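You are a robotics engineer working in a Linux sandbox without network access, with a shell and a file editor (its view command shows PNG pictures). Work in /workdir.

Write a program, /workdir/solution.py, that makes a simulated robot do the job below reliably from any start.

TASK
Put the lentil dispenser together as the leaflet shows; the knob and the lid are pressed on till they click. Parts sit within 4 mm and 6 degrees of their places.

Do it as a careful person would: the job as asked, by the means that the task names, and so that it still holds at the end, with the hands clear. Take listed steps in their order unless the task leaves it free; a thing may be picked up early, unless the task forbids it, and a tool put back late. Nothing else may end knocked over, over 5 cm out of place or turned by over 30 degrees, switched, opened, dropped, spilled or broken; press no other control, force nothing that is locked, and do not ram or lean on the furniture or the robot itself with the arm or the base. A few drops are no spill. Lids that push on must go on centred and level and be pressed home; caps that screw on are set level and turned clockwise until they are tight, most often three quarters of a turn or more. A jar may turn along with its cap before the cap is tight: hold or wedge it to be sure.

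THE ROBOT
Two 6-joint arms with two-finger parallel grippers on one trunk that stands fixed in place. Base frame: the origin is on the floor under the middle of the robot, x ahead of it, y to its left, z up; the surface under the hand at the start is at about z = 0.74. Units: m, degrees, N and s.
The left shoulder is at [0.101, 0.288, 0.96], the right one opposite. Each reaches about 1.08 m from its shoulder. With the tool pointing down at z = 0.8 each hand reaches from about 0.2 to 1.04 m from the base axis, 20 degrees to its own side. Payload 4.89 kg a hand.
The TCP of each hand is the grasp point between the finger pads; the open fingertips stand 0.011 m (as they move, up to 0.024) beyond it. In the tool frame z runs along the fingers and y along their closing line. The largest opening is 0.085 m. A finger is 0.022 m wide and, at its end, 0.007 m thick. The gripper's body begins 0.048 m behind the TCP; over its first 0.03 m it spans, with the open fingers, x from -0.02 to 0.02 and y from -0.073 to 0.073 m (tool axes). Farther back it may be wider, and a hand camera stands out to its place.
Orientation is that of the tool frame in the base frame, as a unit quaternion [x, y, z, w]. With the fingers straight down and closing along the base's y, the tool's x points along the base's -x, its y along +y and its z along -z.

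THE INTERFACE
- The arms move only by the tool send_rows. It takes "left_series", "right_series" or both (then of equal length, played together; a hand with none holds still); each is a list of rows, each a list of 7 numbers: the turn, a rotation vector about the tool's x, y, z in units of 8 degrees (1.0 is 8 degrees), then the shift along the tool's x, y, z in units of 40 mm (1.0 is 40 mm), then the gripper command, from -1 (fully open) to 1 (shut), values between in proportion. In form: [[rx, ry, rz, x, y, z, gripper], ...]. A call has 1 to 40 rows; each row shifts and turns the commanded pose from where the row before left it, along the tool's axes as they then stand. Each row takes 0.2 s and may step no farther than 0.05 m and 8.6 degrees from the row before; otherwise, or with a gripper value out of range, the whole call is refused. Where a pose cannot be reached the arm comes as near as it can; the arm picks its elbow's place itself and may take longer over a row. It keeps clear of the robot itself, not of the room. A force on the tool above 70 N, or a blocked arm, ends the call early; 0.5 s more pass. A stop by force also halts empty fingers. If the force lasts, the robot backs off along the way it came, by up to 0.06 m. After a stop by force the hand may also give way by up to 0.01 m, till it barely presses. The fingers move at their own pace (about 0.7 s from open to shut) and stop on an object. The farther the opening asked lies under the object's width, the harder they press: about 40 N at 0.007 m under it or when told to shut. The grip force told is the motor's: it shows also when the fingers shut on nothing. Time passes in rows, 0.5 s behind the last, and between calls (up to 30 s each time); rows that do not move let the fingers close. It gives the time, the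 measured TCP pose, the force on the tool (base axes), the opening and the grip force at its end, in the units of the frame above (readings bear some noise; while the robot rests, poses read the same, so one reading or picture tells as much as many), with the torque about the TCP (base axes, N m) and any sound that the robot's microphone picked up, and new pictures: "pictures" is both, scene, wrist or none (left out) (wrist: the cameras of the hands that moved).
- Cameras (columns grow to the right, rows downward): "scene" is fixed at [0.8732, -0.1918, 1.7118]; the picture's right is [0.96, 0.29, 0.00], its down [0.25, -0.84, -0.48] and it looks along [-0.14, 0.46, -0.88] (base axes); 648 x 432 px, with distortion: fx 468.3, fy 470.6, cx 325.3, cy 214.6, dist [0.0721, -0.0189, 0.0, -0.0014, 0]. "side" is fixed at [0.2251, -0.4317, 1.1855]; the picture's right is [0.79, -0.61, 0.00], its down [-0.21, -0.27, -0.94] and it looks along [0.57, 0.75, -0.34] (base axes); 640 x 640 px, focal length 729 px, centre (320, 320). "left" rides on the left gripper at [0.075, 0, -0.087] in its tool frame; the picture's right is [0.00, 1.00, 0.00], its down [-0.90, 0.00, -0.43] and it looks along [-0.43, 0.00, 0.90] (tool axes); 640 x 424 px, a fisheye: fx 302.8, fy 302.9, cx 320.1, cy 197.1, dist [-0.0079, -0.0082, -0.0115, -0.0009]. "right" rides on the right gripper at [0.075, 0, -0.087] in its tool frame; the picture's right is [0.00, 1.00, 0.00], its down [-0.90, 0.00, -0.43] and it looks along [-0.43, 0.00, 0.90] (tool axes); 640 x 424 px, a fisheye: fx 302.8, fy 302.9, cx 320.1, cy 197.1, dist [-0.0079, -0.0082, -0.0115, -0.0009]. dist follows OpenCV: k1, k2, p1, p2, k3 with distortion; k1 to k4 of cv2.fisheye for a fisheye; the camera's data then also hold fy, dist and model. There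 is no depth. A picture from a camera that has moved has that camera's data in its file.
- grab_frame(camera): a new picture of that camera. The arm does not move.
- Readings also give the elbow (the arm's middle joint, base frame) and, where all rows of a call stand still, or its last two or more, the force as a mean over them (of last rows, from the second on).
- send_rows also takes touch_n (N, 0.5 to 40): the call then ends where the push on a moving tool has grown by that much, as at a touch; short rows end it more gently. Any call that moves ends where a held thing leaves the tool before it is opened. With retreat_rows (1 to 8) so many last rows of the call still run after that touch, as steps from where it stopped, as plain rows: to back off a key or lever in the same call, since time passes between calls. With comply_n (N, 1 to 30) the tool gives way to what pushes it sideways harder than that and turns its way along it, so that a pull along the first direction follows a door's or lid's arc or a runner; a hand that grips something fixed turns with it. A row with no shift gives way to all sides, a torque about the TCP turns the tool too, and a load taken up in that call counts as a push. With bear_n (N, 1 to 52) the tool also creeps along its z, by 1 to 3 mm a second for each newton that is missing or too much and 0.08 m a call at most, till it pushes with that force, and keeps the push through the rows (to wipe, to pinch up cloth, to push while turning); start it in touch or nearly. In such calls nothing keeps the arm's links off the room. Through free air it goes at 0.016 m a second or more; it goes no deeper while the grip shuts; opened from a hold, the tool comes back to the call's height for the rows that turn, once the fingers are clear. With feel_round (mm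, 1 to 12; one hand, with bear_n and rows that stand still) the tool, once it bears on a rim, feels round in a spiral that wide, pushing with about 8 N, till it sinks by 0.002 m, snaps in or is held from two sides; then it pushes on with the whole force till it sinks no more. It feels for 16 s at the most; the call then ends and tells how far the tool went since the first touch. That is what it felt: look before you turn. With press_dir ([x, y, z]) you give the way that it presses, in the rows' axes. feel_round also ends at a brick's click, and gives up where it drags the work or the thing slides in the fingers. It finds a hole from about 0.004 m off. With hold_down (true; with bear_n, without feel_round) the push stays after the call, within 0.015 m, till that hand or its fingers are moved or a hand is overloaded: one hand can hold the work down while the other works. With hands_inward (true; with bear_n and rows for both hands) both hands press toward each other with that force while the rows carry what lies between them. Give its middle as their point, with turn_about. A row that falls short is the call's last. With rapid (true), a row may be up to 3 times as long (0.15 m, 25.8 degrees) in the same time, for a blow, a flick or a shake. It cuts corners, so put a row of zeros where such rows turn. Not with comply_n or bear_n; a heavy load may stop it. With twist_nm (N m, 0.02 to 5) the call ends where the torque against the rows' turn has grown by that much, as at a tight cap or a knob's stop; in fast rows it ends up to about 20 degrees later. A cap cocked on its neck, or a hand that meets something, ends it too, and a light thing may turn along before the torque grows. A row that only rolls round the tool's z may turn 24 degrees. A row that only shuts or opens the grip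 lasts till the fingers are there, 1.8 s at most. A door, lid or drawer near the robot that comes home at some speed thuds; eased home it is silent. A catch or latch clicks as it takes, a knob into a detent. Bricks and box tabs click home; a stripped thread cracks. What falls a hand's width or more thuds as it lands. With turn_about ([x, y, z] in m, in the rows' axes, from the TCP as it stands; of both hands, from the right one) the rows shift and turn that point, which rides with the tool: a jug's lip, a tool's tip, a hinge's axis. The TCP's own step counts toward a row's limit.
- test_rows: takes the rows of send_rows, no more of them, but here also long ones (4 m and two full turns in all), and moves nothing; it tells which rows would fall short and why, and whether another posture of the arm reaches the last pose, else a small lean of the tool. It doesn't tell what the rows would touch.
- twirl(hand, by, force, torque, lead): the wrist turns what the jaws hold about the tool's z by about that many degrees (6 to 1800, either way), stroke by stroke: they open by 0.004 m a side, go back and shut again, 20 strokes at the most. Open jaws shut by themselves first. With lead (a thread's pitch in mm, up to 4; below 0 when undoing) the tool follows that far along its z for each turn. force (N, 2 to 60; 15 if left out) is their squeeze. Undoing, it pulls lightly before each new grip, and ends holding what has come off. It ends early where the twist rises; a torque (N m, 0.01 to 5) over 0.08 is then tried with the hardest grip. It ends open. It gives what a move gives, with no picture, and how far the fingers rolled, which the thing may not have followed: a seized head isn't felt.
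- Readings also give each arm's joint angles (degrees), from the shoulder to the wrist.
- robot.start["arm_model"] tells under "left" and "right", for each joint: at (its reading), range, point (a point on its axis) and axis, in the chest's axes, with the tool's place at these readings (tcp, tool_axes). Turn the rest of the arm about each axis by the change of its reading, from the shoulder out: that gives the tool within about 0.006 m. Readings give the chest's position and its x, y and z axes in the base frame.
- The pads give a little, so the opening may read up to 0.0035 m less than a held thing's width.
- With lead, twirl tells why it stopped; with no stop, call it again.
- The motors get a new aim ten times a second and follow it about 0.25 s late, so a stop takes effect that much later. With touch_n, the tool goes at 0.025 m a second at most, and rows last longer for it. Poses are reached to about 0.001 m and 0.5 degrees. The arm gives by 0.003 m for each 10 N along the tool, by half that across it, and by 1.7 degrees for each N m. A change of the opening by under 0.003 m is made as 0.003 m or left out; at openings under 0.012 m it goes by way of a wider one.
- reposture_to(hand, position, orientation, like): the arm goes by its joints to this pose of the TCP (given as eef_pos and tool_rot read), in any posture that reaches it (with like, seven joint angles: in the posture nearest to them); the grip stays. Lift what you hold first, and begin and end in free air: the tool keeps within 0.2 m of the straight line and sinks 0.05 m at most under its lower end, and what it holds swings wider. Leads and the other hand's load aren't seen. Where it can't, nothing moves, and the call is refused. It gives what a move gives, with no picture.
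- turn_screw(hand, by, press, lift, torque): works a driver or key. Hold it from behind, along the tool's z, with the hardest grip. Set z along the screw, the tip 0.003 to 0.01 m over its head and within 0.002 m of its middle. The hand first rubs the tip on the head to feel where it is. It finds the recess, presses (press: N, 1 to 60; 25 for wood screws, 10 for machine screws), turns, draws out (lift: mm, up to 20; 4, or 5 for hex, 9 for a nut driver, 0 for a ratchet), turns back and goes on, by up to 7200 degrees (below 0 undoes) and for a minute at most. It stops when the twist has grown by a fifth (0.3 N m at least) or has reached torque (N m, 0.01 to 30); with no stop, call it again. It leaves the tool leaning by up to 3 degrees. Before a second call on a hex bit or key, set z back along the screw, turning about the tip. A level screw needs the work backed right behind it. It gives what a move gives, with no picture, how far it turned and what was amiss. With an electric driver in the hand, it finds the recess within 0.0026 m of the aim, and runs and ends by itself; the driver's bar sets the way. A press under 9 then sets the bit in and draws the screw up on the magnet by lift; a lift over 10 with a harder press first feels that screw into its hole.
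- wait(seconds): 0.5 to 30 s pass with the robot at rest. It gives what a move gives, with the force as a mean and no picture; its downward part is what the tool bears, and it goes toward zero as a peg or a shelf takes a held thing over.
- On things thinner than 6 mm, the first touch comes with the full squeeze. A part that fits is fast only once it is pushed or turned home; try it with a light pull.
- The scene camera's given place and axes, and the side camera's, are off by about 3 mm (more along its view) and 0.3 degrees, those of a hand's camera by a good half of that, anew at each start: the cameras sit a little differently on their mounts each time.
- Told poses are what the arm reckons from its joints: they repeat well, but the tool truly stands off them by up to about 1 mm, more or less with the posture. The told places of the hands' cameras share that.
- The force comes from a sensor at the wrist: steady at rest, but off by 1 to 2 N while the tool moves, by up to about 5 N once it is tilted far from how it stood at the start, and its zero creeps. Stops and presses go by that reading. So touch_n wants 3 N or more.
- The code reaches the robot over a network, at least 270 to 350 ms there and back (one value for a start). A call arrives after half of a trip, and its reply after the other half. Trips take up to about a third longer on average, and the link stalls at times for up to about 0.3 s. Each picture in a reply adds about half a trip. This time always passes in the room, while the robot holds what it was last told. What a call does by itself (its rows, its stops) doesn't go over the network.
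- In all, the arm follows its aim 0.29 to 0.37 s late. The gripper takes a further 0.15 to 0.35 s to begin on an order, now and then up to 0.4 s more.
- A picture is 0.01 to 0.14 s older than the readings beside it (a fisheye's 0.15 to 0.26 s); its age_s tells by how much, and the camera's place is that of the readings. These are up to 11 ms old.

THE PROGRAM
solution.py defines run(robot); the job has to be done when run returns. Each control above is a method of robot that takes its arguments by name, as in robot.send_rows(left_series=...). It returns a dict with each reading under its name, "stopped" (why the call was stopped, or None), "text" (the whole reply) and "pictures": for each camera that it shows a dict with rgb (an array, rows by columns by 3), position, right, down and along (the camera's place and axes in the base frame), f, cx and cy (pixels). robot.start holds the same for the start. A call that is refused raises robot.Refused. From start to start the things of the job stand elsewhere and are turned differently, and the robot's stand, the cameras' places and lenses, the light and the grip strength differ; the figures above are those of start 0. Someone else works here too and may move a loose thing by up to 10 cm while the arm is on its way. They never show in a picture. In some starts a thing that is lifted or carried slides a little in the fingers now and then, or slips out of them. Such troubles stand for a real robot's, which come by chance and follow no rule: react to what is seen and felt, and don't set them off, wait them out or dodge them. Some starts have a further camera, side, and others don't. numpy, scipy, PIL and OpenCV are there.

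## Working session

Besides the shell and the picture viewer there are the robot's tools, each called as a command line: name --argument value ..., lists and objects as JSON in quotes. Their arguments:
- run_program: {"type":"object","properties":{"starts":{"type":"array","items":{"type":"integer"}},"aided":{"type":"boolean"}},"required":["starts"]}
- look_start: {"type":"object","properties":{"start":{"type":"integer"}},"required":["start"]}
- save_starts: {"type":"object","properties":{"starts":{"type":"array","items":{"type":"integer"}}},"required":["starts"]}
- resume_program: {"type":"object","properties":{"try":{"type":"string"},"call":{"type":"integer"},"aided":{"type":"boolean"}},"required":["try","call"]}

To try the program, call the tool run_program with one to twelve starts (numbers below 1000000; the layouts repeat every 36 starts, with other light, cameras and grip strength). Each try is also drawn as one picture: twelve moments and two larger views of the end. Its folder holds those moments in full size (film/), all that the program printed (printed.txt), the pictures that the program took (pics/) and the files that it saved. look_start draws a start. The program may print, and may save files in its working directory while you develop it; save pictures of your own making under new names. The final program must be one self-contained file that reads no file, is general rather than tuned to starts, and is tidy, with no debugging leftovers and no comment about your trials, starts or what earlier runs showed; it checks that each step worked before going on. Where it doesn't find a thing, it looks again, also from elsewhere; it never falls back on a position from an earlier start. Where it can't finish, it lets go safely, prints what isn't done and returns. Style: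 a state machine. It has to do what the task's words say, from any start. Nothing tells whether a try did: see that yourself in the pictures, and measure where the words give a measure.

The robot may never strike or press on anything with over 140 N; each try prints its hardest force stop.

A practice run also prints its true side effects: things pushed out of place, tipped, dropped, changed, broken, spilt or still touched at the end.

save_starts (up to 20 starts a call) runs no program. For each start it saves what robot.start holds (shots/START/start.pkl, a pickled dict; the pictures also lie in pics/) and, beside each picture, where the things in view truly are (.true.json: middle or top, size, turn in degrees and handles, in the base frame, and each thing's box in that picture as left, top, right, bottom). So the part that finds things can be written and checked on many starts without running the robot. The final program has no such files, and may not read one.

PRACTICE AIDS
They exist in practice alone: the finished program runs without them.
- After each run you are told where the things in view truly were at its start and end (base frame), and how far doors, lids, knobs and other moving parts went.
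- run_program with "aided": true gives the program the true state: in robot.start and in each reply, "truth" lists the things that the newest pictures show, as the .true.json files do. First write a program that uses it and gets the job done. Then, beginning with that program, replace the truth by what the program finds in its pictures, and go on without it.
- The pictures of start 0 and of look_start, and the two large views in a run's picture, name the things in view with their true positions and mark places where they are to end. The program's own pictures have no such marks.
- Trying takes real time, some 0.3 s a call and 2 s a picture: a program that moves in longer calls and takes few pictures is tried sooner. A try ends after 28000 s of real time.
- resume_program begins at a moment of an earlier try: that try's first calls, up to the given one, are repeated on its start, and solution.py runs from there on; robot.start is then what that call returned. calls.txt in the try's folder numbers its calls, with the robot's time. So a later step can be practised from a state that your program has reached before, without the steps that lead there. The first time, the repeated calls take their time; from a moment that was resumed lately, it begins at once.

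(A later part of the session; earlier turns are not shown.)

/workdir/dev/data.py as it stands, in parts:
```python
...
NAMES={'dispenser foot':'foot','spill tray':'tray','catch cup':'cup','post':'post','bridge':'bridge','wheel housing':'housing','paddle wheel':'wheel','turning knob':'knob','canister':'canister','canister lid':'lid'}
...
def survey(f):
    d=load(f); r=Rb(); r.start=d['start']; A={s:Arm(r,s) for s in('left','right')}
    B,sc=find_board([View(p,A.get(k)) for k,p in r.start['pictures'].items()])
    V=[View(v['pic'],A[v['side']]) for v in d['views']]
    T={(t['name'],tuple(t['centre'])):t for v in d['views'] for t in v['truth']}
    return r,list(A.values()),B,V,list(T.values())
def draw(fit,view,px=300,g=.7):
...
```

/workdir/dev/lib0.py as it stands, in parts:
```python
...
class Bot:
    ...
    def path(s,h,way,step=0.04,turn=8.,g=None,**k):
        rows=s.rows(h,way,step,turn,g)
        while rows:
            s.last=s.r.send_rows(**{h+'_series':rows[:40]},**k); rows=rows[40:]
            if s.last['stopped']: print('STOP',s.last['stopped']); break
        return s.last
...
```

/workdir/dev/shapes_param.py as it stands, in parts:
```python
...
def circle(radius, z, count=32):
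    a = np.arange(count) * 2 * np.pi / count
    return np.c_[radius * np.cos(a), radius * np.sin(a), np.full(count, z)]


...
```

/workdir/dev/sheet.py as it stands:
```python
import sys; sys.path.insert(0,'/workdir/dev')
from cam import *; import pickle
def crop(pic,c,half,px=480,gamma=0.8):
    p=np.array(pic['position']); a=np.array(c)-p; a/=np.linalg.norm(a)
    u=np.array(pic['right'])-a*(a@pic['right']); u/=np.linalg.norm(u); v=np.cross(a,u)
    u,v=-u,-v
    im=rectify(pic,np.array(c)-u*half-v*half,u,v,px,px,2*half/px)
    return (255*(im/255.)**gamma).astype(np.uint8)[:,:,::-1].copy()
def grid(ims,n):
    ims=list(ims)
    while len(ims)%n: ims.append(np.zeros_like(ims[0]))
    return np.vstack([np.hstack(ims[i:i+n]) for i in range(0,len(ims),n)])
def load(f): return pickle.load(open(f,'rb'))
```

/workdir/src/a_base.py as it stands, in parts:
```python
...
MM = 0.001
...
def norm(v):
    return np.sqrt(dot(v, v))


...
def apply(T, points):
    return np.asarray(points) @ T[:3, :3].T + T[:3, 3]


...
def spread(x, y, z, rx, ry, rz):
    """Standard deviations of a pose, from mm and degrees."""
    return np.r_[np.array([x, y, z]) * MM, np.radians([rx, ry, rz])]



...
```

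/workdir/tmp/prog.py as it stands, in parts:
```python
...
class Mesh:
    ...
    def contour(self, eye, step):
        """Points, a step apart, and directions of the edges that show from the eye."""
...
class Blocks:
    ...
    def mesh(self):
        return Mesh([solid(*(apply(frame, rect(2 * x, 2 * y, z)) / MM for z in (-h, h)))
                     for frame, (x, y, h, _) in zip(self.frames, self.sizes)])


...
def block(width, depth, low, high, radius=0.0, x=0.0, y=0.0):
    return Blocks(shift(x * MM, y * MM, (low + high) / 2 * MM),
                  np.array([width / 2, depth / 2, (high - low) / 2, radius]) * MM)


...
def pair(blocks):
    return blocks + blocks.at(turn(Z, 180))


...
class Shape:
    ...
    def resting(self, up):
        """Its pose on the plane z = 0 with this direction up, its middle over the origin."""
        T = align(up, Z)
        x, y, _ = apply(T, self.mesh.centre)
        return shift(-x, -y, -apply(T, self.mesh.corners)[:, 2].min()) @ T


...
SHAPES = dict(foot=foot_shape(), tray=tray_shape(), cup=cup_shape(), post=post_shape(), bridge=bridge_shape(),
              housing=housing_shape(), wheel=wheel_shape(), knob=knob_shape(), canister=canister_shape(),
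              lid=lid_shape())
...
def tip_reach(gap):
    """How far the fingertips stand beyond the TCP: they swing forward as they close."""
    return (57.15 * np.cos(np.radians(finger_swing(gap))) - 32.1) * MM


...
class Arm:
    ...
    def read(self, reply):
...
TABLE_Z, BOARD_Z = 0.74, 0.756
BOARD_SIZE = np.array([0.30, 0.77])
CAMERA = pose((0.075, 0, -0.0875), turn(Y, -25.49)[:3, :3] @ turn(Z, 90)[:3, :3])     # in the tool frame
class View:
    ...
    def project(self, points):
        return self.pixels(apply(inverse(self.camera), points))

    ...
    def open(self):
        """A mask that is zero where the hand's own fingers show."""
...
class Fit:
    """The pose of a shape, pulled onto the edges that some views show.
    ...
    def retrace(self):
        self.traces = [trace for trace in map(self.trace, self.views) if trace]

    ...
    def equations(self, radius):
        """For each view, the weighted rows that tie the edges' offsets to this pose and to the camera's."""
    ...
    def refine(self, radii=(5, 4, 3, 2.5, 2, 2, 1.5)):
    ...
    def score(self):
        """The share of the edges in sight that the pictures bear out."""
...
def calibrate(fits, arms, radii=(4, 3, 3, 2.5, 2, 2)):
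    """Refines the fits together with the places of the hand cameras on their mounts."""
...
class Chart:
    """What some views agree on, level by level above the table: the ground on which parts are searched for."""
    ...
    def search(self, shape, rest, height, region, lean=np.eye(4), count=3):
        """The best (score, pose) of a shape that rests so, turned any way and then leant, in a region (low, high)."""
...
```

```bash
cd /workdir; cat > tmp/t3.py <<'E'
import sys; sys.path[:0]=['/workdir/dev']
from data import *
from types import SimpleNamespace as NS
ims=[]
for f in sorted(glob.glob('/workdir/runs/*/survey.pkl'))[:4]:
    r,arms,B,V,T=survey(f); t0=time.time(); ch=Chart(V,B); print(f)
    fits=[];ks=[]
    for k,sh in SHAPES.items():
        c=ch.search(sh,sh.resting(sh.ups[0]),BOARD_Z,(B[:2,3]-BOARD_SIZE/2,B[:2,3]+BOARD_SIZE/2))
        for sc,P in c:
            p=apply(P,sh.mesh.centre); e=min(norm(p-t['centre']) for t in T if NAMES.get(t['name'])==k)
            if e<.009: fits.append(Fit(sh,P,spread(4,4,.5,.2,.2,6) if k!='bridge' else spread(4,4,4,5,5,6),V).refine()); ks.append(k)
    for ft in fits: ft.others=[NS(shape=o.shape,pose=o.pose) for o in fits if o is not ft]; ft.retrace()
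    s0=[ft.score() for ft in fits]; t0=time.time()
    calibrate(fits,arms); calibrate(fits,arms,(2,2,1.5)); print(time.time()-t0,[np.r_[a.mount[:3]*1e3,np.degrees(a.mount[3:])].round(2) for a in arms])
    for k,ft,s in zip(ks,fits,s0):
        p=apply(ft.pose,ft.shape.mesh.centre); e=min((p-t['centre'] for t in T if NAMES.get(t['name'])==k),key=norm)
        print('  ',k,f'{s:.2f} {ft.score():.2f}',(e*1e3).round(1),end=';')
        if 'start0' in f:
            vs=sorted(ft.traces,key=lambda t:-len(t.points))[:3]; ims+=[draw(ft,t.view,260) for t in vs]
    print()
cv2.imwrite('tmp/a.png',grid(ims,7))
E
python3 tmp/t3.py
```

```text
/workdir/runs/013_start0/survey.pkl
0.40104079246520996 [array([-1.7 , -0.21,  0.06, -0.4 , -0.08, -0.04]), array([-2.25, -1.1 , -2.07, -0.21,  0.32, -0.31])]
   foot 0.36 0.72 [-0.1 -0.5  1.8];   tray 0.54 0.79 [-0.3  0.  -0.1];   post 0.43 0.57 [-0.4 -0.4 -0. ];   post 0.46 0.54 [-0.5 -0.8 -0. ];   housing 0.29 0.39 [-1.7 -2.  -0. ];   wheel 0.44 0.53 [-0.1  0.  -0.2];   knob 0.39 0.41 [ 1.3 -5.8 -0.2];   canister 0.46 0.50 [ 1.1 -3.3  0.7];   lid 0.54 0.74 [ 2.3 -3.7 -1.5];
/workdir/runs/013_start15/survey.pkl
0.3572673797607422 [array([ 1.45,  0.65, -0.17, -0.14, -0.12, -0.07]), array([ 1.17,  0.91,  0.62,  0.01, -0.38,  0.12])]
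   foot 0.61 0.76 [ 0.2 -0.7  2.1];   tray 0.59 0.73 [0.7 0.3 0.6];   cup 0.45 0.54 [ 0.8  0.2 -0.1];   post 0.51 0.59 [0.6 0.  0.1];   post 0.47 0.57 [0.5 0.  0.1];   bridge 0.34 0.62 [0.6 0.1 1.2];   wheel 0.63 0.68 [-0.1 -0.6 -1.2];   knob 0.64 0.69 [-0.1 -1.8 -1.1];   canister 0.48 0.49 [-0.4 -1.3  0.7];   lid 0.67 0.80 [-0.3 -1.5 -0.5];
/workdir/runs/013_start17/survey.pkl
0.43825364112854004 [array([ 0.79, -0.15, -0.5 , -0.39, -0.  ,  0.11]), array([-0.63,  0.19, -2.91, -0.1 ,  0.35, -0.04])]
   foot 0.49 0.67 [-1.7  0.3  2.7];   tray 0.56 0.76 [-1.   1.1 -0.4];   cup 0.42 0.47 [-1.2 -0.   0. ];   post 0.48 0.55 [-1.4  0.3  0.4];   post 0.38 0.52 [-1.4  0.8  0.3];   bridge 0.50 0.58 [-1.6  0.3  2.2];   housing 0.38 0.49 [-1.3  0.7 -0.3];   wheel 0.34 0.54 [-1.4  0.4 -1.1];   canister 0.45 0.52 [-1.3 -2.3  0.1];   lid 0.65 0.88 [-0.1 -2.2 -1.4];
/workdir/runs/013_start26/survey.pkl
0.4562826156616211 [array([-0.42,  0.44,  1.47, -0.03,  0.27,  0.05]), array([ 0.69,  0.27, -0.88, -0.04, -0.05,  0.02])]
   foot 0.66 0.78 [-0.3 -1.3  1.1];   tray 0.68 0.79 [ 0.1 -0.6 -0.4];   cup 0.46 0.53 [ 0.6 -1.8 -0.3];   post 0.59 0.60 [ 0.4 -0.8 -0.1];   post 0.55 0.55 [ 0.2 -0.7 -0.2];   bridge 0.62 0.70 [ 0.2 -1.5 -0.4];   housing 0.60 0.71 [ 0.6 -1.   1. ];   wheel 0.58 0.69 [-0.3 -0.6 -0.7];   knob 0.69 0.81 [-0.6 -0.1 -1.4];   canister 0.61 0.61 [-2.4  0.3  1.3];
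```

View /workdir/tmp/a.png

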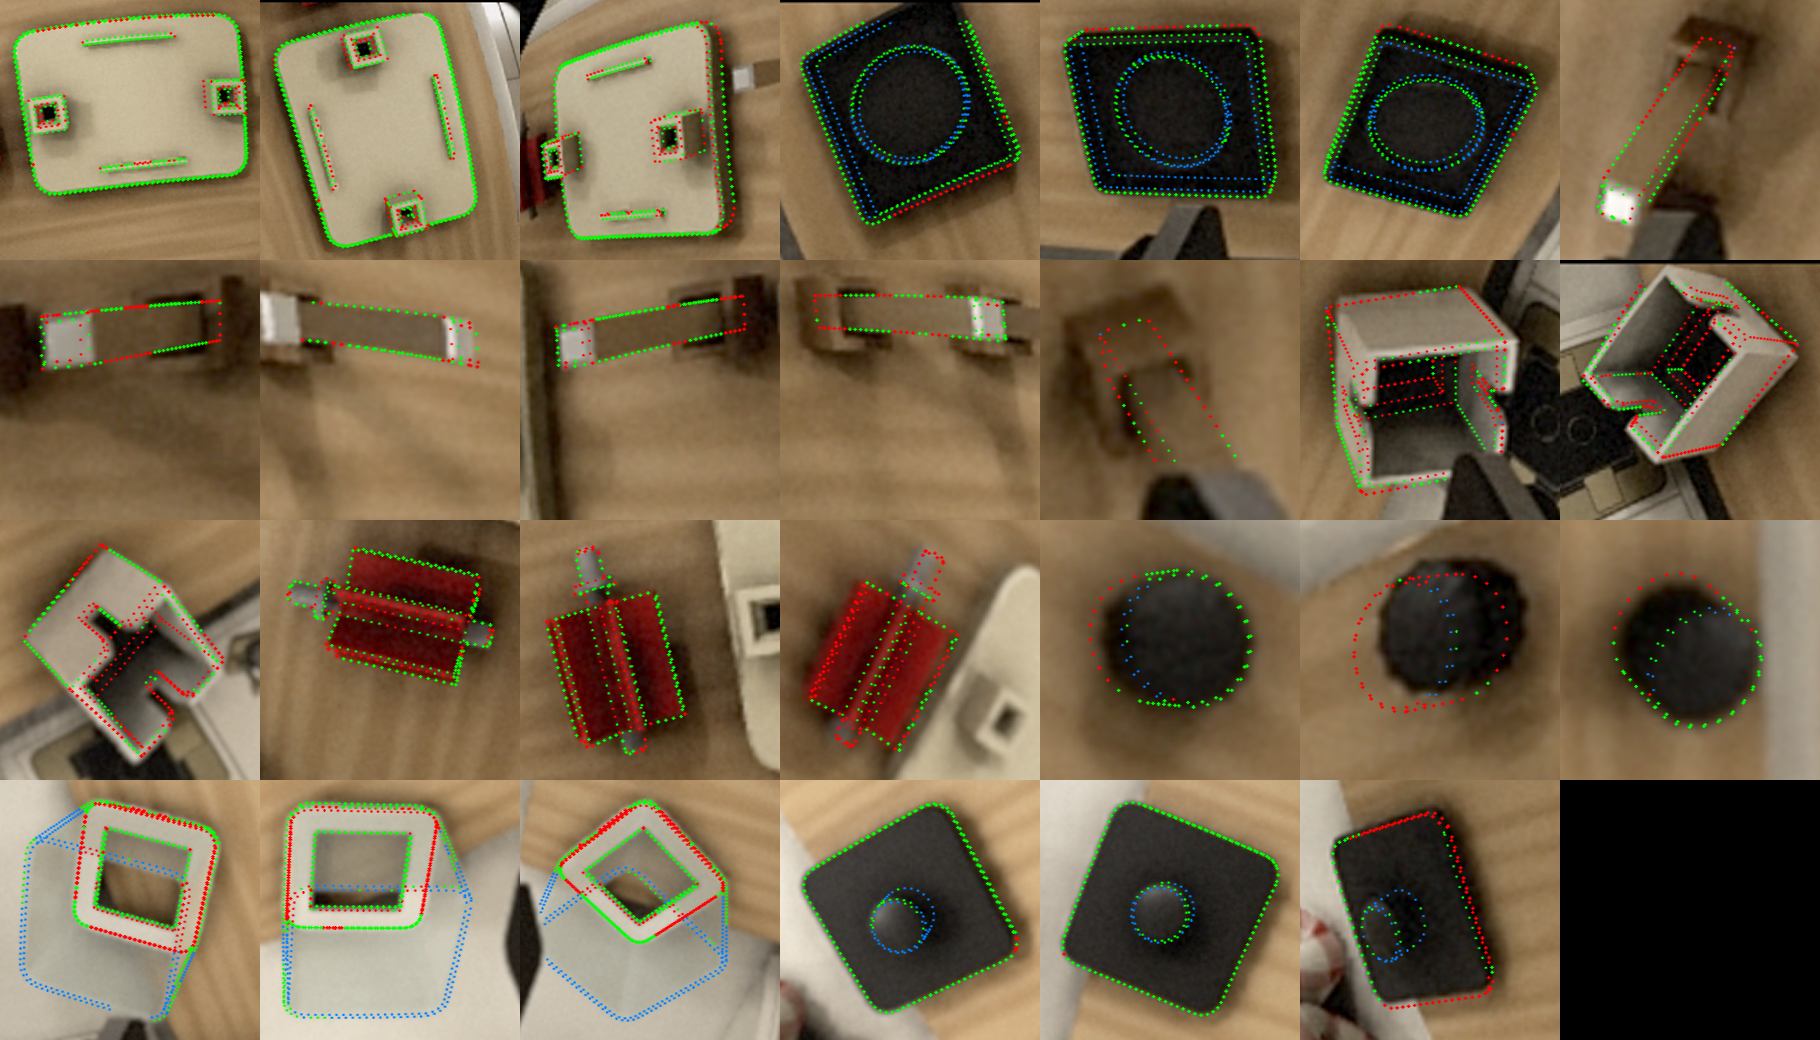

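```bash
cd /workdir; python3 - <<'E'
s=open('tmp/t3.py').read()
s=s.replace("calibrate(fits,arms); calibrate(fits,arms,(2,2,1.5))","calibrate(fits,arms,(9,9,9,8,8,7,7,6,6,5,5,4,4,3,3)); [ft.retrace() for ft in fits]; calibrate(fits,arms,(3,2.5,2,2,1.5))")
s=s.replace("    print()\n","""    print()
    for v in V:
        H=np.diag(spread(1,1,1,.3,.3,.3)**-2); b=np.zeros(6); o=[]
        for ft in fits:
            tr=ft.traces; ft.traces=[t for t in tr if t.view is v]
            for _,_,c,off in ft.equations(3): H+=c.T@c; b+=c.T@off
            ft.traces=tr
        d=np.linalg.solve(H,b); print('      ',v.arm.side[0],(d[:3]*1e3).round(1),np.degrees(d[3:]).round(2))
""")
open('tmp/t3.py','w').write(s)
E
python3 tmp/t3.py
```

```text
/workdir/runs/013_start0/survey.pkl
1.1699659824371338 [array([-2.01,  0.35, -0.42, -0.38, -0.04, -0.03]), array([-2.22, -0.93, -4.5 , -0.2 ,  0.36, -0.19])]
   foot 0.36 0.72 [ 0.  -0.7  2.4];   tray 0.54 0.80 [-0.1  0.   0.4];   post 0.43 0.57 [-0.2 -0.6  0.1];   post 0.46 0.56 [-0.2 -1.   0.3];   housing 0.29 0.55 [ 0.6 -0.7 -0.4];   wheel 0.44 0.64 [-0.3 -1.  -1.4];   knob 0.39 0.61 [-0.8 -2.4 -0.6];   canister 0.46 0.47 [ 0.7 -3.2  0.9];   lid 0.54 0.84 [ 1.3 -3.8 -1.3];
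       r [0.2 0.7 0.1] [ 0.16 -0.04 -0.03]
       r [ 0.   0.5 -0.1] [ 0.08 -0.01  0.03]
       r [-0.7 -0.3  0.2] [-0.09  0.14  0.  ]
       l [-0.4 -0.5  0.2] [-0.09  0.07 -0.02]
       l [0.4 0.3 0. ] [ 0.02 -0.05 -0.04]
       l [ 0.2 -0.2 -0.1] [-0.01 -0.05 -0.03]
       l [-0.   0.2 -0.3] [ 0.05 -0.05  0.01]
       l [ 0.1 -0.2  0.4] [ 0.06 -0.02 -0.07]
       l [ 0.3 -0.2 -0.6] [0.02 0.   0.06]
/workdir/runs/013_start15/survey.pkl
1.4424452781677246 [array([ 1.17,  0.48, -0.78, -0.22, -0.06, -0.02]), array([ 1.19,  1.27,  0.4 ,  0.04, -0.38,  0.12])]
   foot 0.61 0.75 [ 0.2 -0.6  2.5];   tray 0.59 0.77 [ 0.9 -0.1 -0.3];   cup 0.45 0.56 [ 1.   0.  -0.7];   post 0.51 0.59 [ 0.6 -0.   0.2];   post 0.47 0.58 [0.5 0.3 0.3];   bridge 0.34 0.64 [ 1.  -0.   0.8];   wheel 0.63 0.67 [-0.1 -0.6 -0.9];   knob 0.64 0.73 [ 0.  -1.7 -1.3];   canister 0.48 0.48 [-0.7 -1.7  1.2];   lid 0.67 0.81 [-0.2 -1.6 -0.4];
       r [0.3 0.2 0.1] [ 0.06 -0.01 -0.02]
       r [-0.4  0.2  0.1] [ 0.03  0.04 -0.01]
       r [-0.2 -0.2  0.5] [-0.06  0.05  0.01]
       l [ 0.2 -0.3 -0.1] [-0.05 -0.05  0.  ]
       l [-0.2  0.4  0.1] [0.09 0.02 0.02]
       l [-0.2 -0.5  0.1] [-0.08  0.05  0.03]
       l [-0.1  0.7  0. ] [ 0.13  0.03 -0.01]
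       l [ 0.2 -0.2 -0. ] [-0.03 -0.03 -0.03]
       l [-0.1 -0.2  0.2] [-0.04  0.05  0.02]
/workdir/runs/013_start17/survey.pkl
1.7218303680419922 [array([ 0.52,  0.49, -1.01, -0.34,  0.05,  0.16]), array([ 0.12,  0.99, -4.83,  0.07,  0.24,  0.01])]
   foot 0.49 0.68 [-1.5  0.3  3.1];   tray 0.56 0.74 [-0.9  1.1 -0.4];   cup 0.42 0.47 [-0.7  0.9 -0.2];   post 0.48 0.52 [-1.3  0.3  0.4];   post 0.38 0.49 [-1.3  1.3  0.3];   bridge 0.50 0.59 [-1.6  0.2  2.9];   housing 0.38 0.53 [ 0.3 -0.6 -0.3];   wheel 0.34 0.60 [-1.5 -0.2 -1.5];   canister 0.45 0.54 [-1.1 -2.2  0.3];   lid 0.65 0.90 [-0.6 -2.4 -1.5];
       r [ 0.3  0.4 -0.3] [ 0.11 -0.06 -0.05]
       r [-0.2  0.3  0.4] [0.03 0.04 0.  ]
       r [-0.6 -0.1  0.6] [-0.03  0.08  0.03]
       l [ 0.5 -0.2  0.1] [-0.06 -0.1  -0.04]
       l [ 0.1 -0.1 -0.1] [-0.03 -0.02  0.01]
       l [-0.1 -0.9  0.4] [-0.12  0.03  0.03]
       l [ 0.   0.4 -0.3] [ 0.08 -0.01 -0.01]
       l [ 0.   0.1 -0.1] [ 0.03  0.01 -0.03]
       l [-0.5  0.3  0.1] [0.05 0.11 0.04]
/workdir/runs/013_start26/survey.pkl
1.5176939964294434 [array([-0.54,  0.42,  1.47, -0.04,  0.3 ,  0.06]), array([ 0.77,  0.07, -0.98, -0.08, -0.05,  0.02])]
   foot 0.66 0.78 [-0.3 -1.3  1. ];   tray 0.68 0.81 [ 0.1 -0.6 -0.6];   cup 0.46 0.52 [ 0.6 -1.8 -0.3];   post 0.59 0.61 [ 0.4 -0.8 -0.1];   post 0.55 0.54 [ 0.3 -0.7 -0.2];   bridge 0.62 0.70 [ 0.2 -1.4 -0.3];   housing 0.60 0.72 [ 0.7 -1.   1.1];   wheel 0.58 0.70 [-0.3 -0.5 -0.7];   knob 0.69 0.81 [-0.6 -0.1 -1.4];   canister 0.61 0.61 [-2.3  0.4  1.3];
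       r [0.1 0.  0. ] [ 0.   -0.02  0.  ]
       r [ 0.1 -0.3  0.1] [-0.05 -0.   -0.01]
       r [-0.6  0.1  0. ] [0.01 0.1  0.02]
       l [ 0.5 -0.1  0.1] [ 0.   -0.1  -0.04]
       l [-0.3 -0.1  0.1] [-0.03  0.03  0.01]
       l [-0.1 -0.6  0. ] [-0.11  0.03  0.04]
       l [ 0.1  0.1 -0.1] [ 0.03 -0.02 -0.01]
       l [ 0.2 -0.1  0.2] [-0.   -0.04 -0.02]
       l [-0.3  0.3  0. ] [0.05 0.06 0.02]
```

```bash
cd /workdir; cat > tmp/t4.py <<'E'
import sys; sys.path[:0]=['/workdir/dev']
from data import *
ims=[]
for f in sorted(glob.glob('/workdir/runs/*/survey.pkl'))[1:4:2]:
    r,arms,B,V,T=survey(f)
    for vs in (V[:3],V[3:]):
        im=np.median([v.picture['rgb'] for v in vs],axis=0) if len(vs)>3 else vs[0].picture['rgb']*1.
        v=vs[0]; s=5
        big=cv2.resize((255*(im/255.)**.5).astype(np.uint8)[:,:,::-1],None,fx=s,fy=s,interpolation=cv2.INTER_CUBIC)
        h=v.arm.gap/2e-3; e=tip_reach(v.arm.gap)/MM
        m=pair(block(22,7,e-38,e,y=h+3.5)).mesh()
        P,_=m.contour(CAMERA[:3,3],.001)
        for u in v.project(apply(v.tool,P)): cv2.circle(big,(int((u[0]+.5)*s*8),int((u[1]+.5)*s*8)),8,(0,255,0),-1,cv2.LINE_AA,3)
        ims+=[big[225*s:355*s,140*s:235*s],big[225*s:355*s,405*s:500*s]]
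cv2.imwrite('tmp/a.png',grid(ims,4))
E
python3 tmp/t4.py
```

```text
(no output)
```

View /workdir/tmp/a.png

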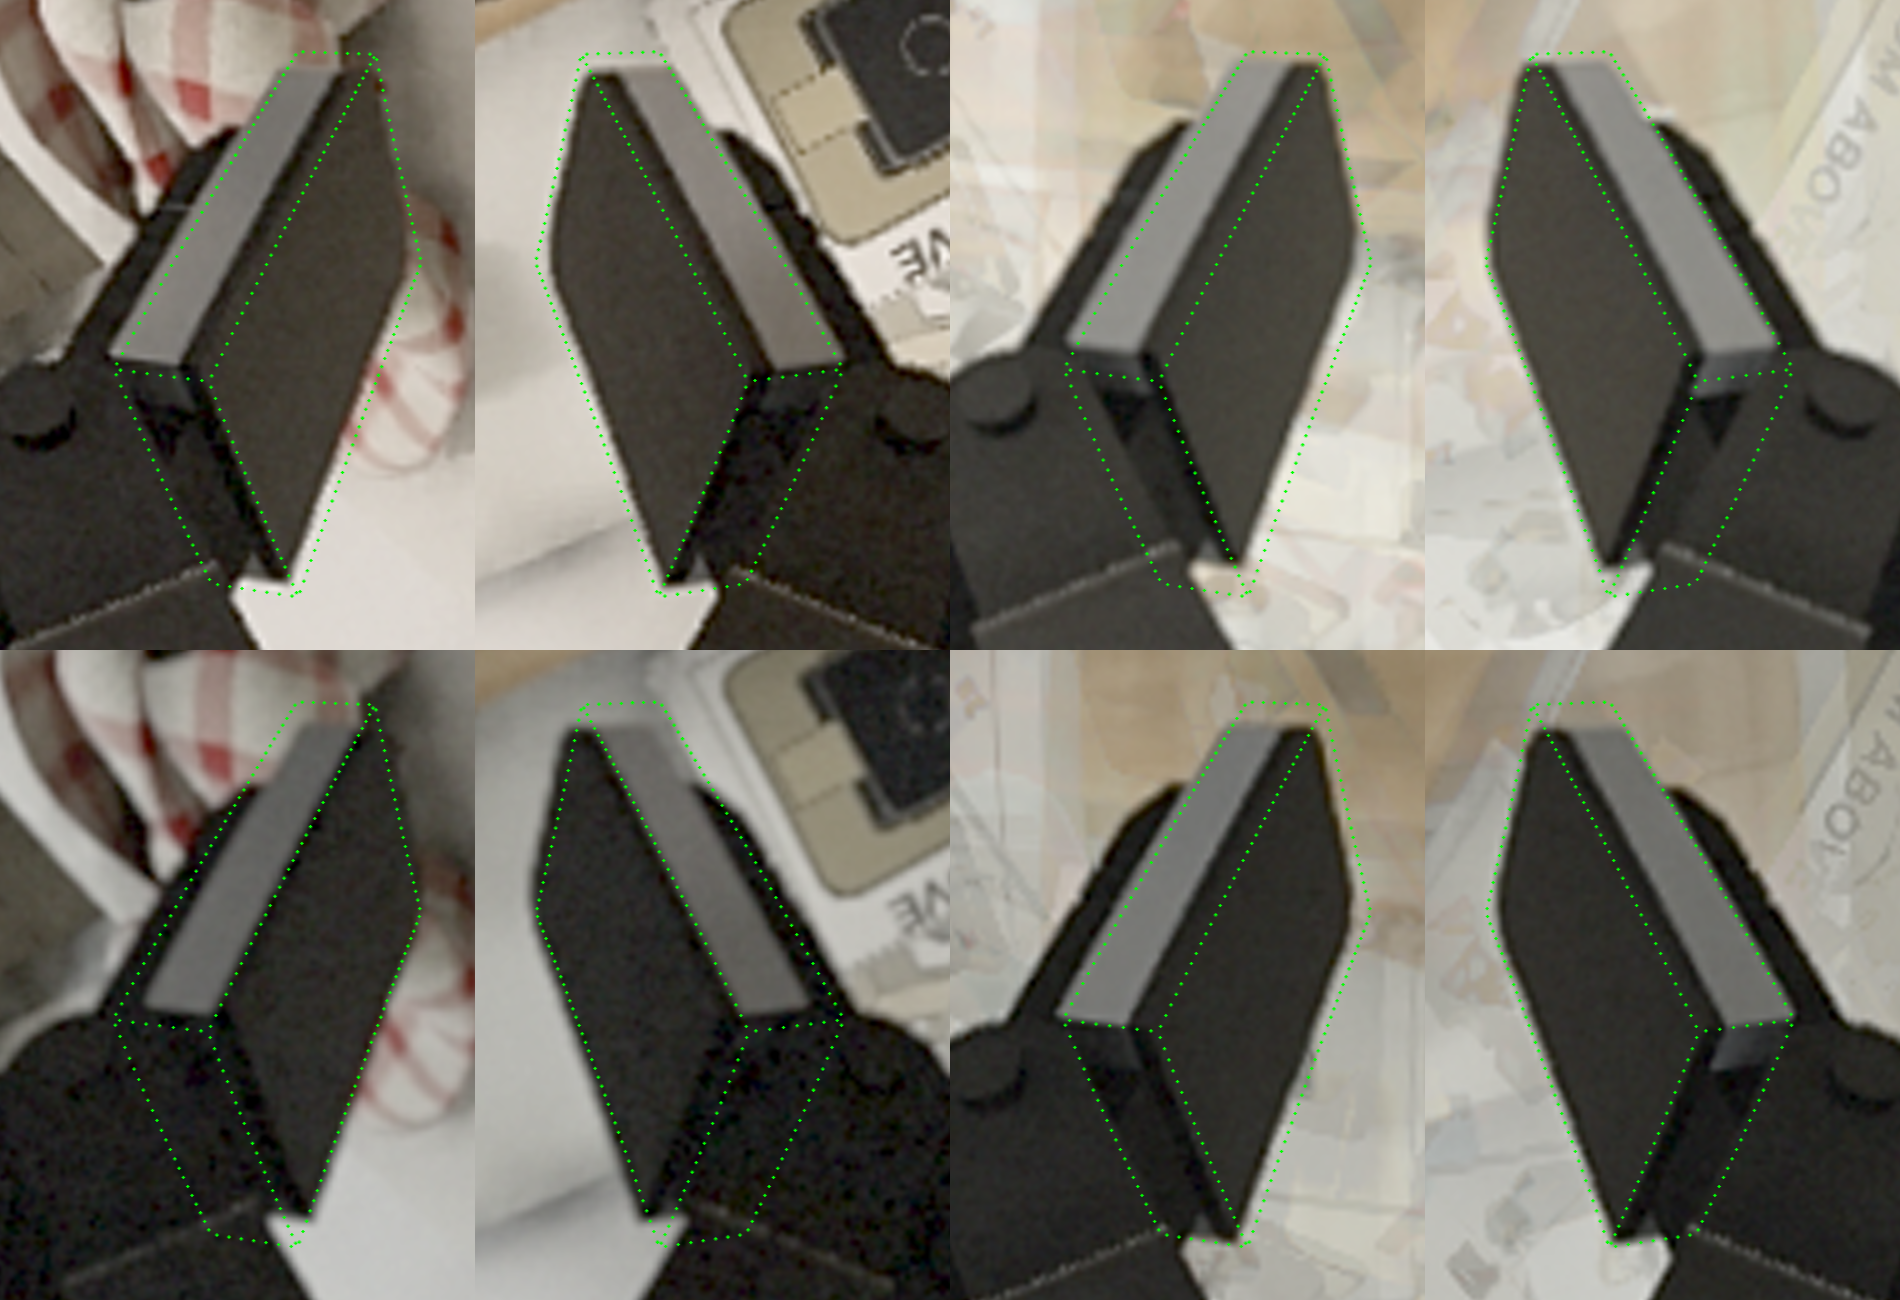

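run_program --starts '[40,44,57,71,60,48,65,56]' --aided true

```text
start 40: the program ran to its end; ended at 38 s after 19 calls; force stops 0; side effects: none; picture: runs/014_start40/film.png
truly, at the start (base frame, m): dispenser foot middle [0.781, 0.34, 0.772], turned 5.0 degrees; spill tray middle [0.889, 0.48, 0.762], turned -90.0 degrees; catch cup middle [0.99, 0.584, 0.77], turned 7.0 degrees; post middle [0.749, 0.455, 0.798], turned -90.0 degrees; post middle [0.749, 0.515, 0.798], turned -90.0 degrees; bridge middle [0.819, 0.675, 0.759], turned 88.0 degrees; wheel housing middle [0.861, 0.165, 0.787], turned -15.0 degrees; paddle wheel middle [0.763, 0.185, 0.775], turned -90.0 degrees; canister middle [0.876, -0.013, 0.794], turned -137.0 degrees; turning knob middle [0.764, 0.075, 0.766], turned 74.0 degrees; canister lid middle [0.75, -0.015, 0.769], turned 61.0 degrees; dispenser board middle [0.824, 0.32, 0.758], turned -90.0 degrees
truly, at the end (base frame, m): dispenser foot middle [0.781, 0.34, 0.772], turned 5.0 degrees; spill tray middle [0.889, 0.48, 0.762], turned -90.0 degrees; catch cup middle [0.99, 0.584, 0.77], turned 7.0 degrees; post middle [0.749, 0.455, 0.798], turned -90.0 degrees; post middle [0.749, 0.515, 0.798], turned -90.0 degrees; bridge middle [0.819, 0.675, 0.759], turned 88.0 degrees; wheel housing middle [0.861, 0.165, 0.787], turned -15.0 degrees; paddle wheel middle [0.763, 0.185, 0.775], turned -90.0 degrees; canister middle [0.876, -0.013, 0.794], turned -137.0 degrees; turning knob middle [0.764, 0.075, 0.766], turned 74.0 degrees; canister lid middle [0.75, -0.015, 0.769], turned 61.0 degrees; dispenser board middle [0.824, 0.32, 0.758], turned -90.0 degrees; dispenser leaflet middle [1.095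, 0.31, 0.873], turned -89.0 degrees

start 44: the program ran to its end; ended at 39 s after 19 calls; force stops 0; side effects: none; picture: runs/014_start44/film.png
truly, at the start (base frame, m): dispenser foot middle [0.874, 0.32, 0.772], turned -90.0 degrees; spill tray middle [0.939, 0.48, 0.762], turned -90.0 degrees; catch cup middle [0.836, 0.669, 0.777], turned 157.0 degrees; post middle [0.799, 0.455, 0.798], turned -90.0 degrees; post middle [0.799, 0.515, 0.798], turned -90.0 degrees; bridge middle [0.976, 0.701, 0.759], turned -90.0 degrees; wheel housing middle [0.75, 0.302, 0.787], turned -92.0 degrees; paddle wheel middle [0.813, 0.185, 0.775], turned -90.0 degrees; canister middle [0.851, 0.088, 0.794], turned -59.0 degrees; turning knob middle [0.893, -0.031, 0.766], turned -77.0 degrees; canister lid middle [0.808, -0.059, 0.769], turned 0.0 degrees
truly, at the end (base frame, m): dispenser foot middle [0.874, 0.32, 0.772], turned -90.0 degrees; spill tray middle [0.939, 0.48, 0.762], turned -90.0 degrees; catch cup middle [0.836, 0.669, 0.777], turned 157.0 degrees; post middle [0.799, 0.455, 0.798], turned -90.0 degrees; post middle [0.799, 0.515, 0.798], turned -90.0 degrees; bridge middle [0.976, 0.701, 0.759], turned -90.0 degrees; wheel housing middle [0.75, 0.302, 0.787], turned -92.0 degrees; paddle wheel middle [0.813, 0.185, 0.775], turned -90.0 degrees; canister middle [0.851, 0.088, 0.794], turned -59.0 degrees; turning knob middle [0.893, -0.031, 0.766], turned -77.0 degrees; canister lid middle [0.808, -0.059, 0.769], turned 0.0 degrees; dispenser board middle [0.874, 0.32, 0.758], turned -90.0 degrees; dispenser leaflet middle [1.143, 0.281, 0.873], turned -89.0 degrees

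start 57: the program ran to its end; ended at 38 s after 19 calls; force stops 0; side effects: none; picture: runs/014_start57/film.png
truly, at the start (base frame, m): dispenser foot middle [0.774, 0.409, 0.772], turned -90.0 degrees; spill tray middle [0.838, 0.569, 0.762], turned -90.0 degrees; catch cup middle [0.684, 0.686, 0.777], turned -36.0 degrees; post middle [0.698, 0.543, 0.798], turned -90.0 degrees; post middle [0.697, 0.603, 0.798], turned -90.0 degrees; bridge middle [0.802, 0.751, 0.759], turned 86.0 degrees; wheel housing middle [0.821, 0.279, 0.787], turned 138.0 degrees; paddle wheel middle [0.714, 0.273, 0.775], turned -90.0 degrees; canister middle [0.866, 0.127, 0.794], turned 85.0 degrees; turning knob middle [0.663, 0.116, 0.766], turned 14.0 degrees; canister lid middle [0.697, 0.039, 0.769], turned 87.0 degrees; checked napkin middle [0.82, -0.092, 0.761], its own corners [[0.827, -0.046, 0.741], [0.717, -0.07, 0.742], [0.845, -0.099, 0.78], [0.909, -0.146, 0.741]], 27% lying open
truly, at the end (base frame, m): dispenser foot middle [0.774, 0.409, 0.772], turned -90.0 degrees; spill tray middle [0.838, 0.569, 0.762], turned -90.0 degrees; catch cup middle [0.684, 0.686, 0.777], turned -36.0 degrees; post middle [0.698, 0.543, 0.798], turned -90.0 degrees; post middle [0.697, 0.603, 0.798], turned -90.0 degrees; bridge middle [0.802, 0.751, 0.759], turned 86.0 degrees; wheel housing middle [0.821, 0.279, 0.787], turned 138.0 degrees; paddle wheel middle [0.714, 0.273, 0.775], turned -90.0 degrees; canister middle [0.866, 0.127, 0.794], turned 85.0 degrees; turning knob middle [0.663, 0.116, 0.766], turned 14.0 degrees; canister lid middle [0.697, 0.039, 0.769], turned 87.0 degrees; dispenser board middle [0.774, 0.409, 0.758], turned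 -90.0 degrees; dispenser leaflet middle [1.05, 0.457, 0.873], turned -90.0 degrees

start 71: the program ran to its end; ended at 39 s after 19 calls; force stops 0; side effects: none; picture: runs/014_start71/film.png
truly, at the start (base frame, m): dispenser foot middle [0.823, 0.327, 0.772], turned 94.0 degrees; spill tray middle [0.959, 0.388, 0.762], turned -174.0 degrees; catch cup middle [0.768, 0.595, 0.777], turned -27.0 degrees; post middle [0.798, 0.466, 0.798], turned -90.0 degrees; post middle [0.798, 0.526, 0.798], turned -90.0 degrees; bridge middle [0.998, 0.694, 0.752], turned 138.0 degrees; wheel housing middle [0.91, 0.207, 0.787], turned -179.0 degrees; paddle wheel middle [0.813, 0.196, 0.775], turned -90.0 degrees; canister middle [0.765, -0.03, 0.794], turned 109.0 degrees; turning knob middle [0.781, 0.104, 0.766], turned 30.0 degrees; canister lid middle [0.939, -0.031, 0.769], turned 140.0 degrees
truly, at the end (base frame, m): dispenser foot middle [0.823, 0.327, 0.772], turned 94.0 degrees; spill tray middle [0.959, 0.388, 0.762], turned -174.0 degrees; catch cup middle [0.768, 0.595, 0.777], turned -27.0 degrees; post middle [0.798, 0.466, 0.798], turned -90.0 degrees; post middle [0.798, 0.526, 0.798], turned -90.0 degrees; bridge middle [0.998, 0.694, 0.752], turned 138.0 degrees; wheel housing middle [0.91, 0.207, 0.787], turned -179.0 degrees; paddle wheel middle [0.813, 0.196, 0.775], turned -90.0 degrees; canister middle [0.765, -0.03, 0.794], turned 109.0 degrees; turning knob middle [0.781, 0.104, 0.766], turned 30.0 degrees; canister lid middle [0.939, -0.031, 0.769], turned 140.0 degrees; dispenser board middle [0.874, 0.331, 0.758], turned -90.0 degrees; dispenser leaflet middle [1.145, 0.372, 0.873], turned -88.0 degrees

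start 60: the program ran to its end; ended at 39 s after 19 calls; force stops 0; side effects: none; picture: runs/014_start60/film.png
truly, at the start (base frame, m): dispenser foot middle [0.7, 0.319, 0.772], turned 124.0 degrees; spill tray middle [0.85, 0.437, 0.762], turned 100.0 degrees; catch cup middle [0.763, 0.6, 0.777], turned 19.0 degrees; post middle [0.699, 0.455, 0.798], turned -90.0 degrees; post middle [0.699, 0.515, 0.798], turned -90.0 degrees; bridge middle [0.876, 0.655, 0.766], turned -118.0 degrees; wheel housing middle [0.871, 0.148, 0.787], turned -43.0 degrees; paddle wheel middle [0.713, 0.185, 0.775], turned -90.0 degrees; canister middle [0.905, 0.0, 0.794], turned -112.0 degrees; turning knob middle [0.689, -0.088, 0.75], turned -162.0 degrees; canister lid middle [0.753, 0.01, 0.769], turned 56.0 degrees; checked napkin middle [0.82, -0.192, 0.761], its own corners [[0.827, -0.146, 0.741], [0.717, -0.17, 0.742], [0.845, -0.199, 0.78], [0.909, -0.246, 0.741]], 27% lying open
truly, at the end (base frame, m): dispenser foot middle [0.7, 0.319, 0.772], turned 124.0 degrees; spill tray middle [0.85, 0.437, 0.762], turned 100.0 degrees; catch cup middle [0.763, 0.6, 0.777], turned 19.0 degrees; post middle [0.699, 0.455, 0.798], turned -90.0 degrees; post middle [0.699, 0.515, 0.798], turned -90.0 degrees; bridge middle [0.876, 0.655, 0.766], turned -118.0 degrees; wheel housing middle [0.871, 0.148, 0.787], turned -43.0 degrees; paddle wheel middle [0.713, 0.185, 0.775], turned -90.0 degrees; canister middle [0.905, 0.0, 0.794], turned -112.0 degrees; turning knob middle [0.689, -0.088, 0.75], turned -162.0 degrees; canister lid middle [0.753, 0.01, 0.769], turned 56.0 degrees; dispenser board middle [0.774, 0.32, 0.758], turned -90.0 degrees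; dispenser leaflet middle [1.043, 0.347, 0.873], turned -90.0 degrees; checked napkin middle [0.82, -0.192, 0.761], its own corners [[0.827, -0.146, 0.741], [0.717, -0.17, 0.742], [0.845, -0.199, 0.78], [0.909, -0.246, 0.741]], 27% lying open

start 48: the program ran to its end; ended at 39 s after 19 calls; force stops 0; side effects: none; picture: runs/014_start48/film.png
truly, at the start (base frame, m): dispenser foot middle [0.843, 0.361, 0.772], turned 0.0 degrees; spill tray middle [0.835, 0.479, 0.762], turned -90.0 degrees; catch cup middle [0.73, 0.634, 0.777], turned 148.0 degrees; post middle [0.695, 0.454, 0.798], turned -90.0 degrees; post middle [0.695, 0.514, 0.798], turned -90.0 degrees; bridge middle [0.893, 0.659, 0.759], turned 34.0 degrees; wheel housing middle [0.638, 0.267, 0.787], turned -71.0 degrees; paddle wheel middle [0.709, 0.184, 0.775], turned -90.0 degrees; canister middle [0.836, -0.021, 0.794], turned -53.0 degrees; turning knob middle [0.826, 0.07, 0.766], turned 147.0 degrees; canister lid middle [0.708, -0.027, 0.769], turned -89.0 degrees
truly, at the end (base frame, m): dispenser foot middle [0.843, 0.361, 0.772], turned 0.0 degrees; spill tray middle [0.835, 0.479, 0.762], turned -90.0 degrees; catch cup middle [0.73, 0.634, 0.777], turned 148.0 degrees; post middle [0.695, 0.454, 0.798], turned -90.0 degrees; post middle [0.695, 0.514, 0.798], turned -90.0 degrees; bridge middle [0.893, 0.659, 0.759], turned 34.0 degrees; wheel housing middle [0.638, 0.267, 0.787], turned -71.0 degrees; paddle wheel middle [0.709, 0.184, 0.775], turned -90.0 degrees; canister middle [0.836, -0.021, 0.794], turned -53.0 degrees; turning knob middle [0.826, 0.07, 0.766], turned 147.0 degrees; canister lid middle [0.708, -0.027, 0.769], turned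 -89.0 degrees; dispenser board middle [0.77, 0.319, 0.758], turned -90.0 degrees; checked napkin middle [0.82, -0.192, 0.761], its own corners [[0.827, -0.147, 0.741], [0.717, -0.17, 0.742], [0.845, -0.2, 0.78], [0.909, -0.246, 0.741]], 27% lying open

start 65: the program ran to its end; ended at 39 s after 19 calls; force stops 0; side effects: none; picture: runs/014_start65/film.png
truly, at the start (base frame, m): dispenser foot middle [0.694, 0.355, 0.772], turned -98.0 degrees; spill tray middle [0.829, 0.447, 0.762], turned 1.0 degrees; catch cup middle [0.689, 0.622, 0.777], turned -100.0 degrees; post middle [0.699, 0.455, 0.798], turned -90.0 degrees; post middle [0.699, 0.515, 0.798], turned -90.0 degrees; bridge middle [0.807, 0.676, 0.759], turned 89.0 degrees; wheel housing middle [0.797, 0.126, 0.787], turned 89.0 degrees; paddle wheel middle [0.713, 0.185, 0.775], turned -90.0 degrees; canister middle [0.663, -0.055, 0.794], turned 29.0 degrees; turning knob middle [0.907, 0.077, 0.766], turned -74.0 degrees; canister lid middle [0.817, -0.049, 0.769], turned 110.0 degrees; dispenser board middle [0.774, 0.32, 0.758], turned -90.0 degrees; checked napkin middle [0.82, -0.192, 0.761], its own corners [[0.827, -0.146, 0.741], [0.717, -0.17, 0.742], [0.845, -0.199, 0.78], [0.909, -0.246, 0.741]], 27% lying open
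truly, at the end (base frame, m): dispenser foot middle [0.694, 0.355, 0.772], turned -98.0 degrees; spill tray middle [0.829, 0.447, 0.762], turned 1.0 degrees; catch cup middle [0.689, 0.622, 0.777], turned -100.0 degrees; post middle [0.699, 0.455, 0.798], turned -90.0 degrees; post middle [0.699, 0.515, 0.798], turned -90.0 degrees; bridge middle [0.807, 0.676, 0.759], turned 89.0 degrees; wheel housing middle [0.797, 0.126, 0.787], turned 89.0 degrees; paddle wheel middle [0.713, 0.185, 0.775], turned -90.0 degrees; canister middle [0.663, -0.055, 0.794], turned 29.0 degrees; turning knob middle [0.907, 0.077, 0.766], turned -74.0 degrees; canister lid middle [0.817, -0.049, 0.769], turned 110.0 degrees; dispenser board middle [0.774, 0.32, 0.758], turned -90.0 degrees; dispenser leaflet middle [1.041, 0.3, 0.873], turned -89.0 degrees; checked napkin middle [0.82, -0.192, 0.761], its own corners [[0.827, -0.146, 0.741], [0.717, -0.17, 0.742], [0.845, -0.199, 0.78], [0.909, -0.246, 0.741]], 27% lying open

start 56: the program ran to its end; ended at 39 s after 19 calls; force stops 0; side effects: none; picture: runs/014_start56/film.png
truly, at the start (base frame, m): dispenser foot middle [0.815, 0.307, 0.772], turned 12.0 degrees; spill tray middle [0.793, 0.471, 0.762], turned 84.0 degrees; catch cup middle [0.695, 0.675, 0.777], turned 135.0 degrees; post middle [0.699, 0.455, 0.798], turned -90.0 degrees; post middle [0.699, 0.515, 0.798], turned -90.0 degrees; bridge middle [0.801, 0.62, 0.766], turned 68.0 degrees; wheel housing middle [0.849, 0.185, 0.787], turned -90.0 degrees; paddle wheel middle [0.713, 0.185, 0.775], turned -90.0 degrees; canister middle [0.827, 0.068, 0.794], turned 6.0 degrees; turning knob middle [0.729, -0.094, 0.75], turned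 -17.0 degrees; canister lid middle [0.675, 0.074, 0.769], turned -17.0 degrees; dispenser board middle [0.774, 0.32, 0.758], turned -90.0 degrees; checked napkin middle [0.82, -0.192, 0.761], its own corners [[0.827, -0.147, 0.741], [0.717, -0.17, 0.742], [0.845, -0.2, 0.78], [0.909, -0.246, 0.741]], 27% lying open
truly, at the end (base frame, m): dispenser foot middle [0.815, 0.307, 0.772], turned 12.0 degrees; spill tray middle [0.793, 0.471, 0.762], turned 84.0 degrees; catch cup middle [0.695, 0.675, 0.777], turned 135.0 degrees; post middle [0.699, 0.455, 0.798], turned -90.0 degrees; post middle [0.699, 0.515, 0.798], turned -90.0 degrees; bridge middle [0.801, 0.62, 0.766], turned 68.0 degrees; wheel housing middle [0.849, 0.185, 0.787], turned -90.0 degrees; paddle wheel middle [0.713, 0.185, 0.775], turned -90.0 degrees; canister middle [0.827, 0.068, 0.794], turned 6.0 degrees; turning knob middle [0.729, -0.094, 0.75], turned -17.0 degrees; canister lid middle [0.675, 0.074, 0.769], turned -17.0 degrees; dispenser board middle [0.774, 0.32, 0.758], turned -90.0 degrees; dispenser leaflet middle [1.042, 0.334, 0.873], turned -89.0 degrees; checked napkin middle [0.82, -0.192, 0.761], its own corners [[0.827, -0.147, 0.741], [0.717, -0.17, 0.742], [0.845, -0.2, 0.78], [0.909, -0.246, 0.741]], 27% lying open
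```

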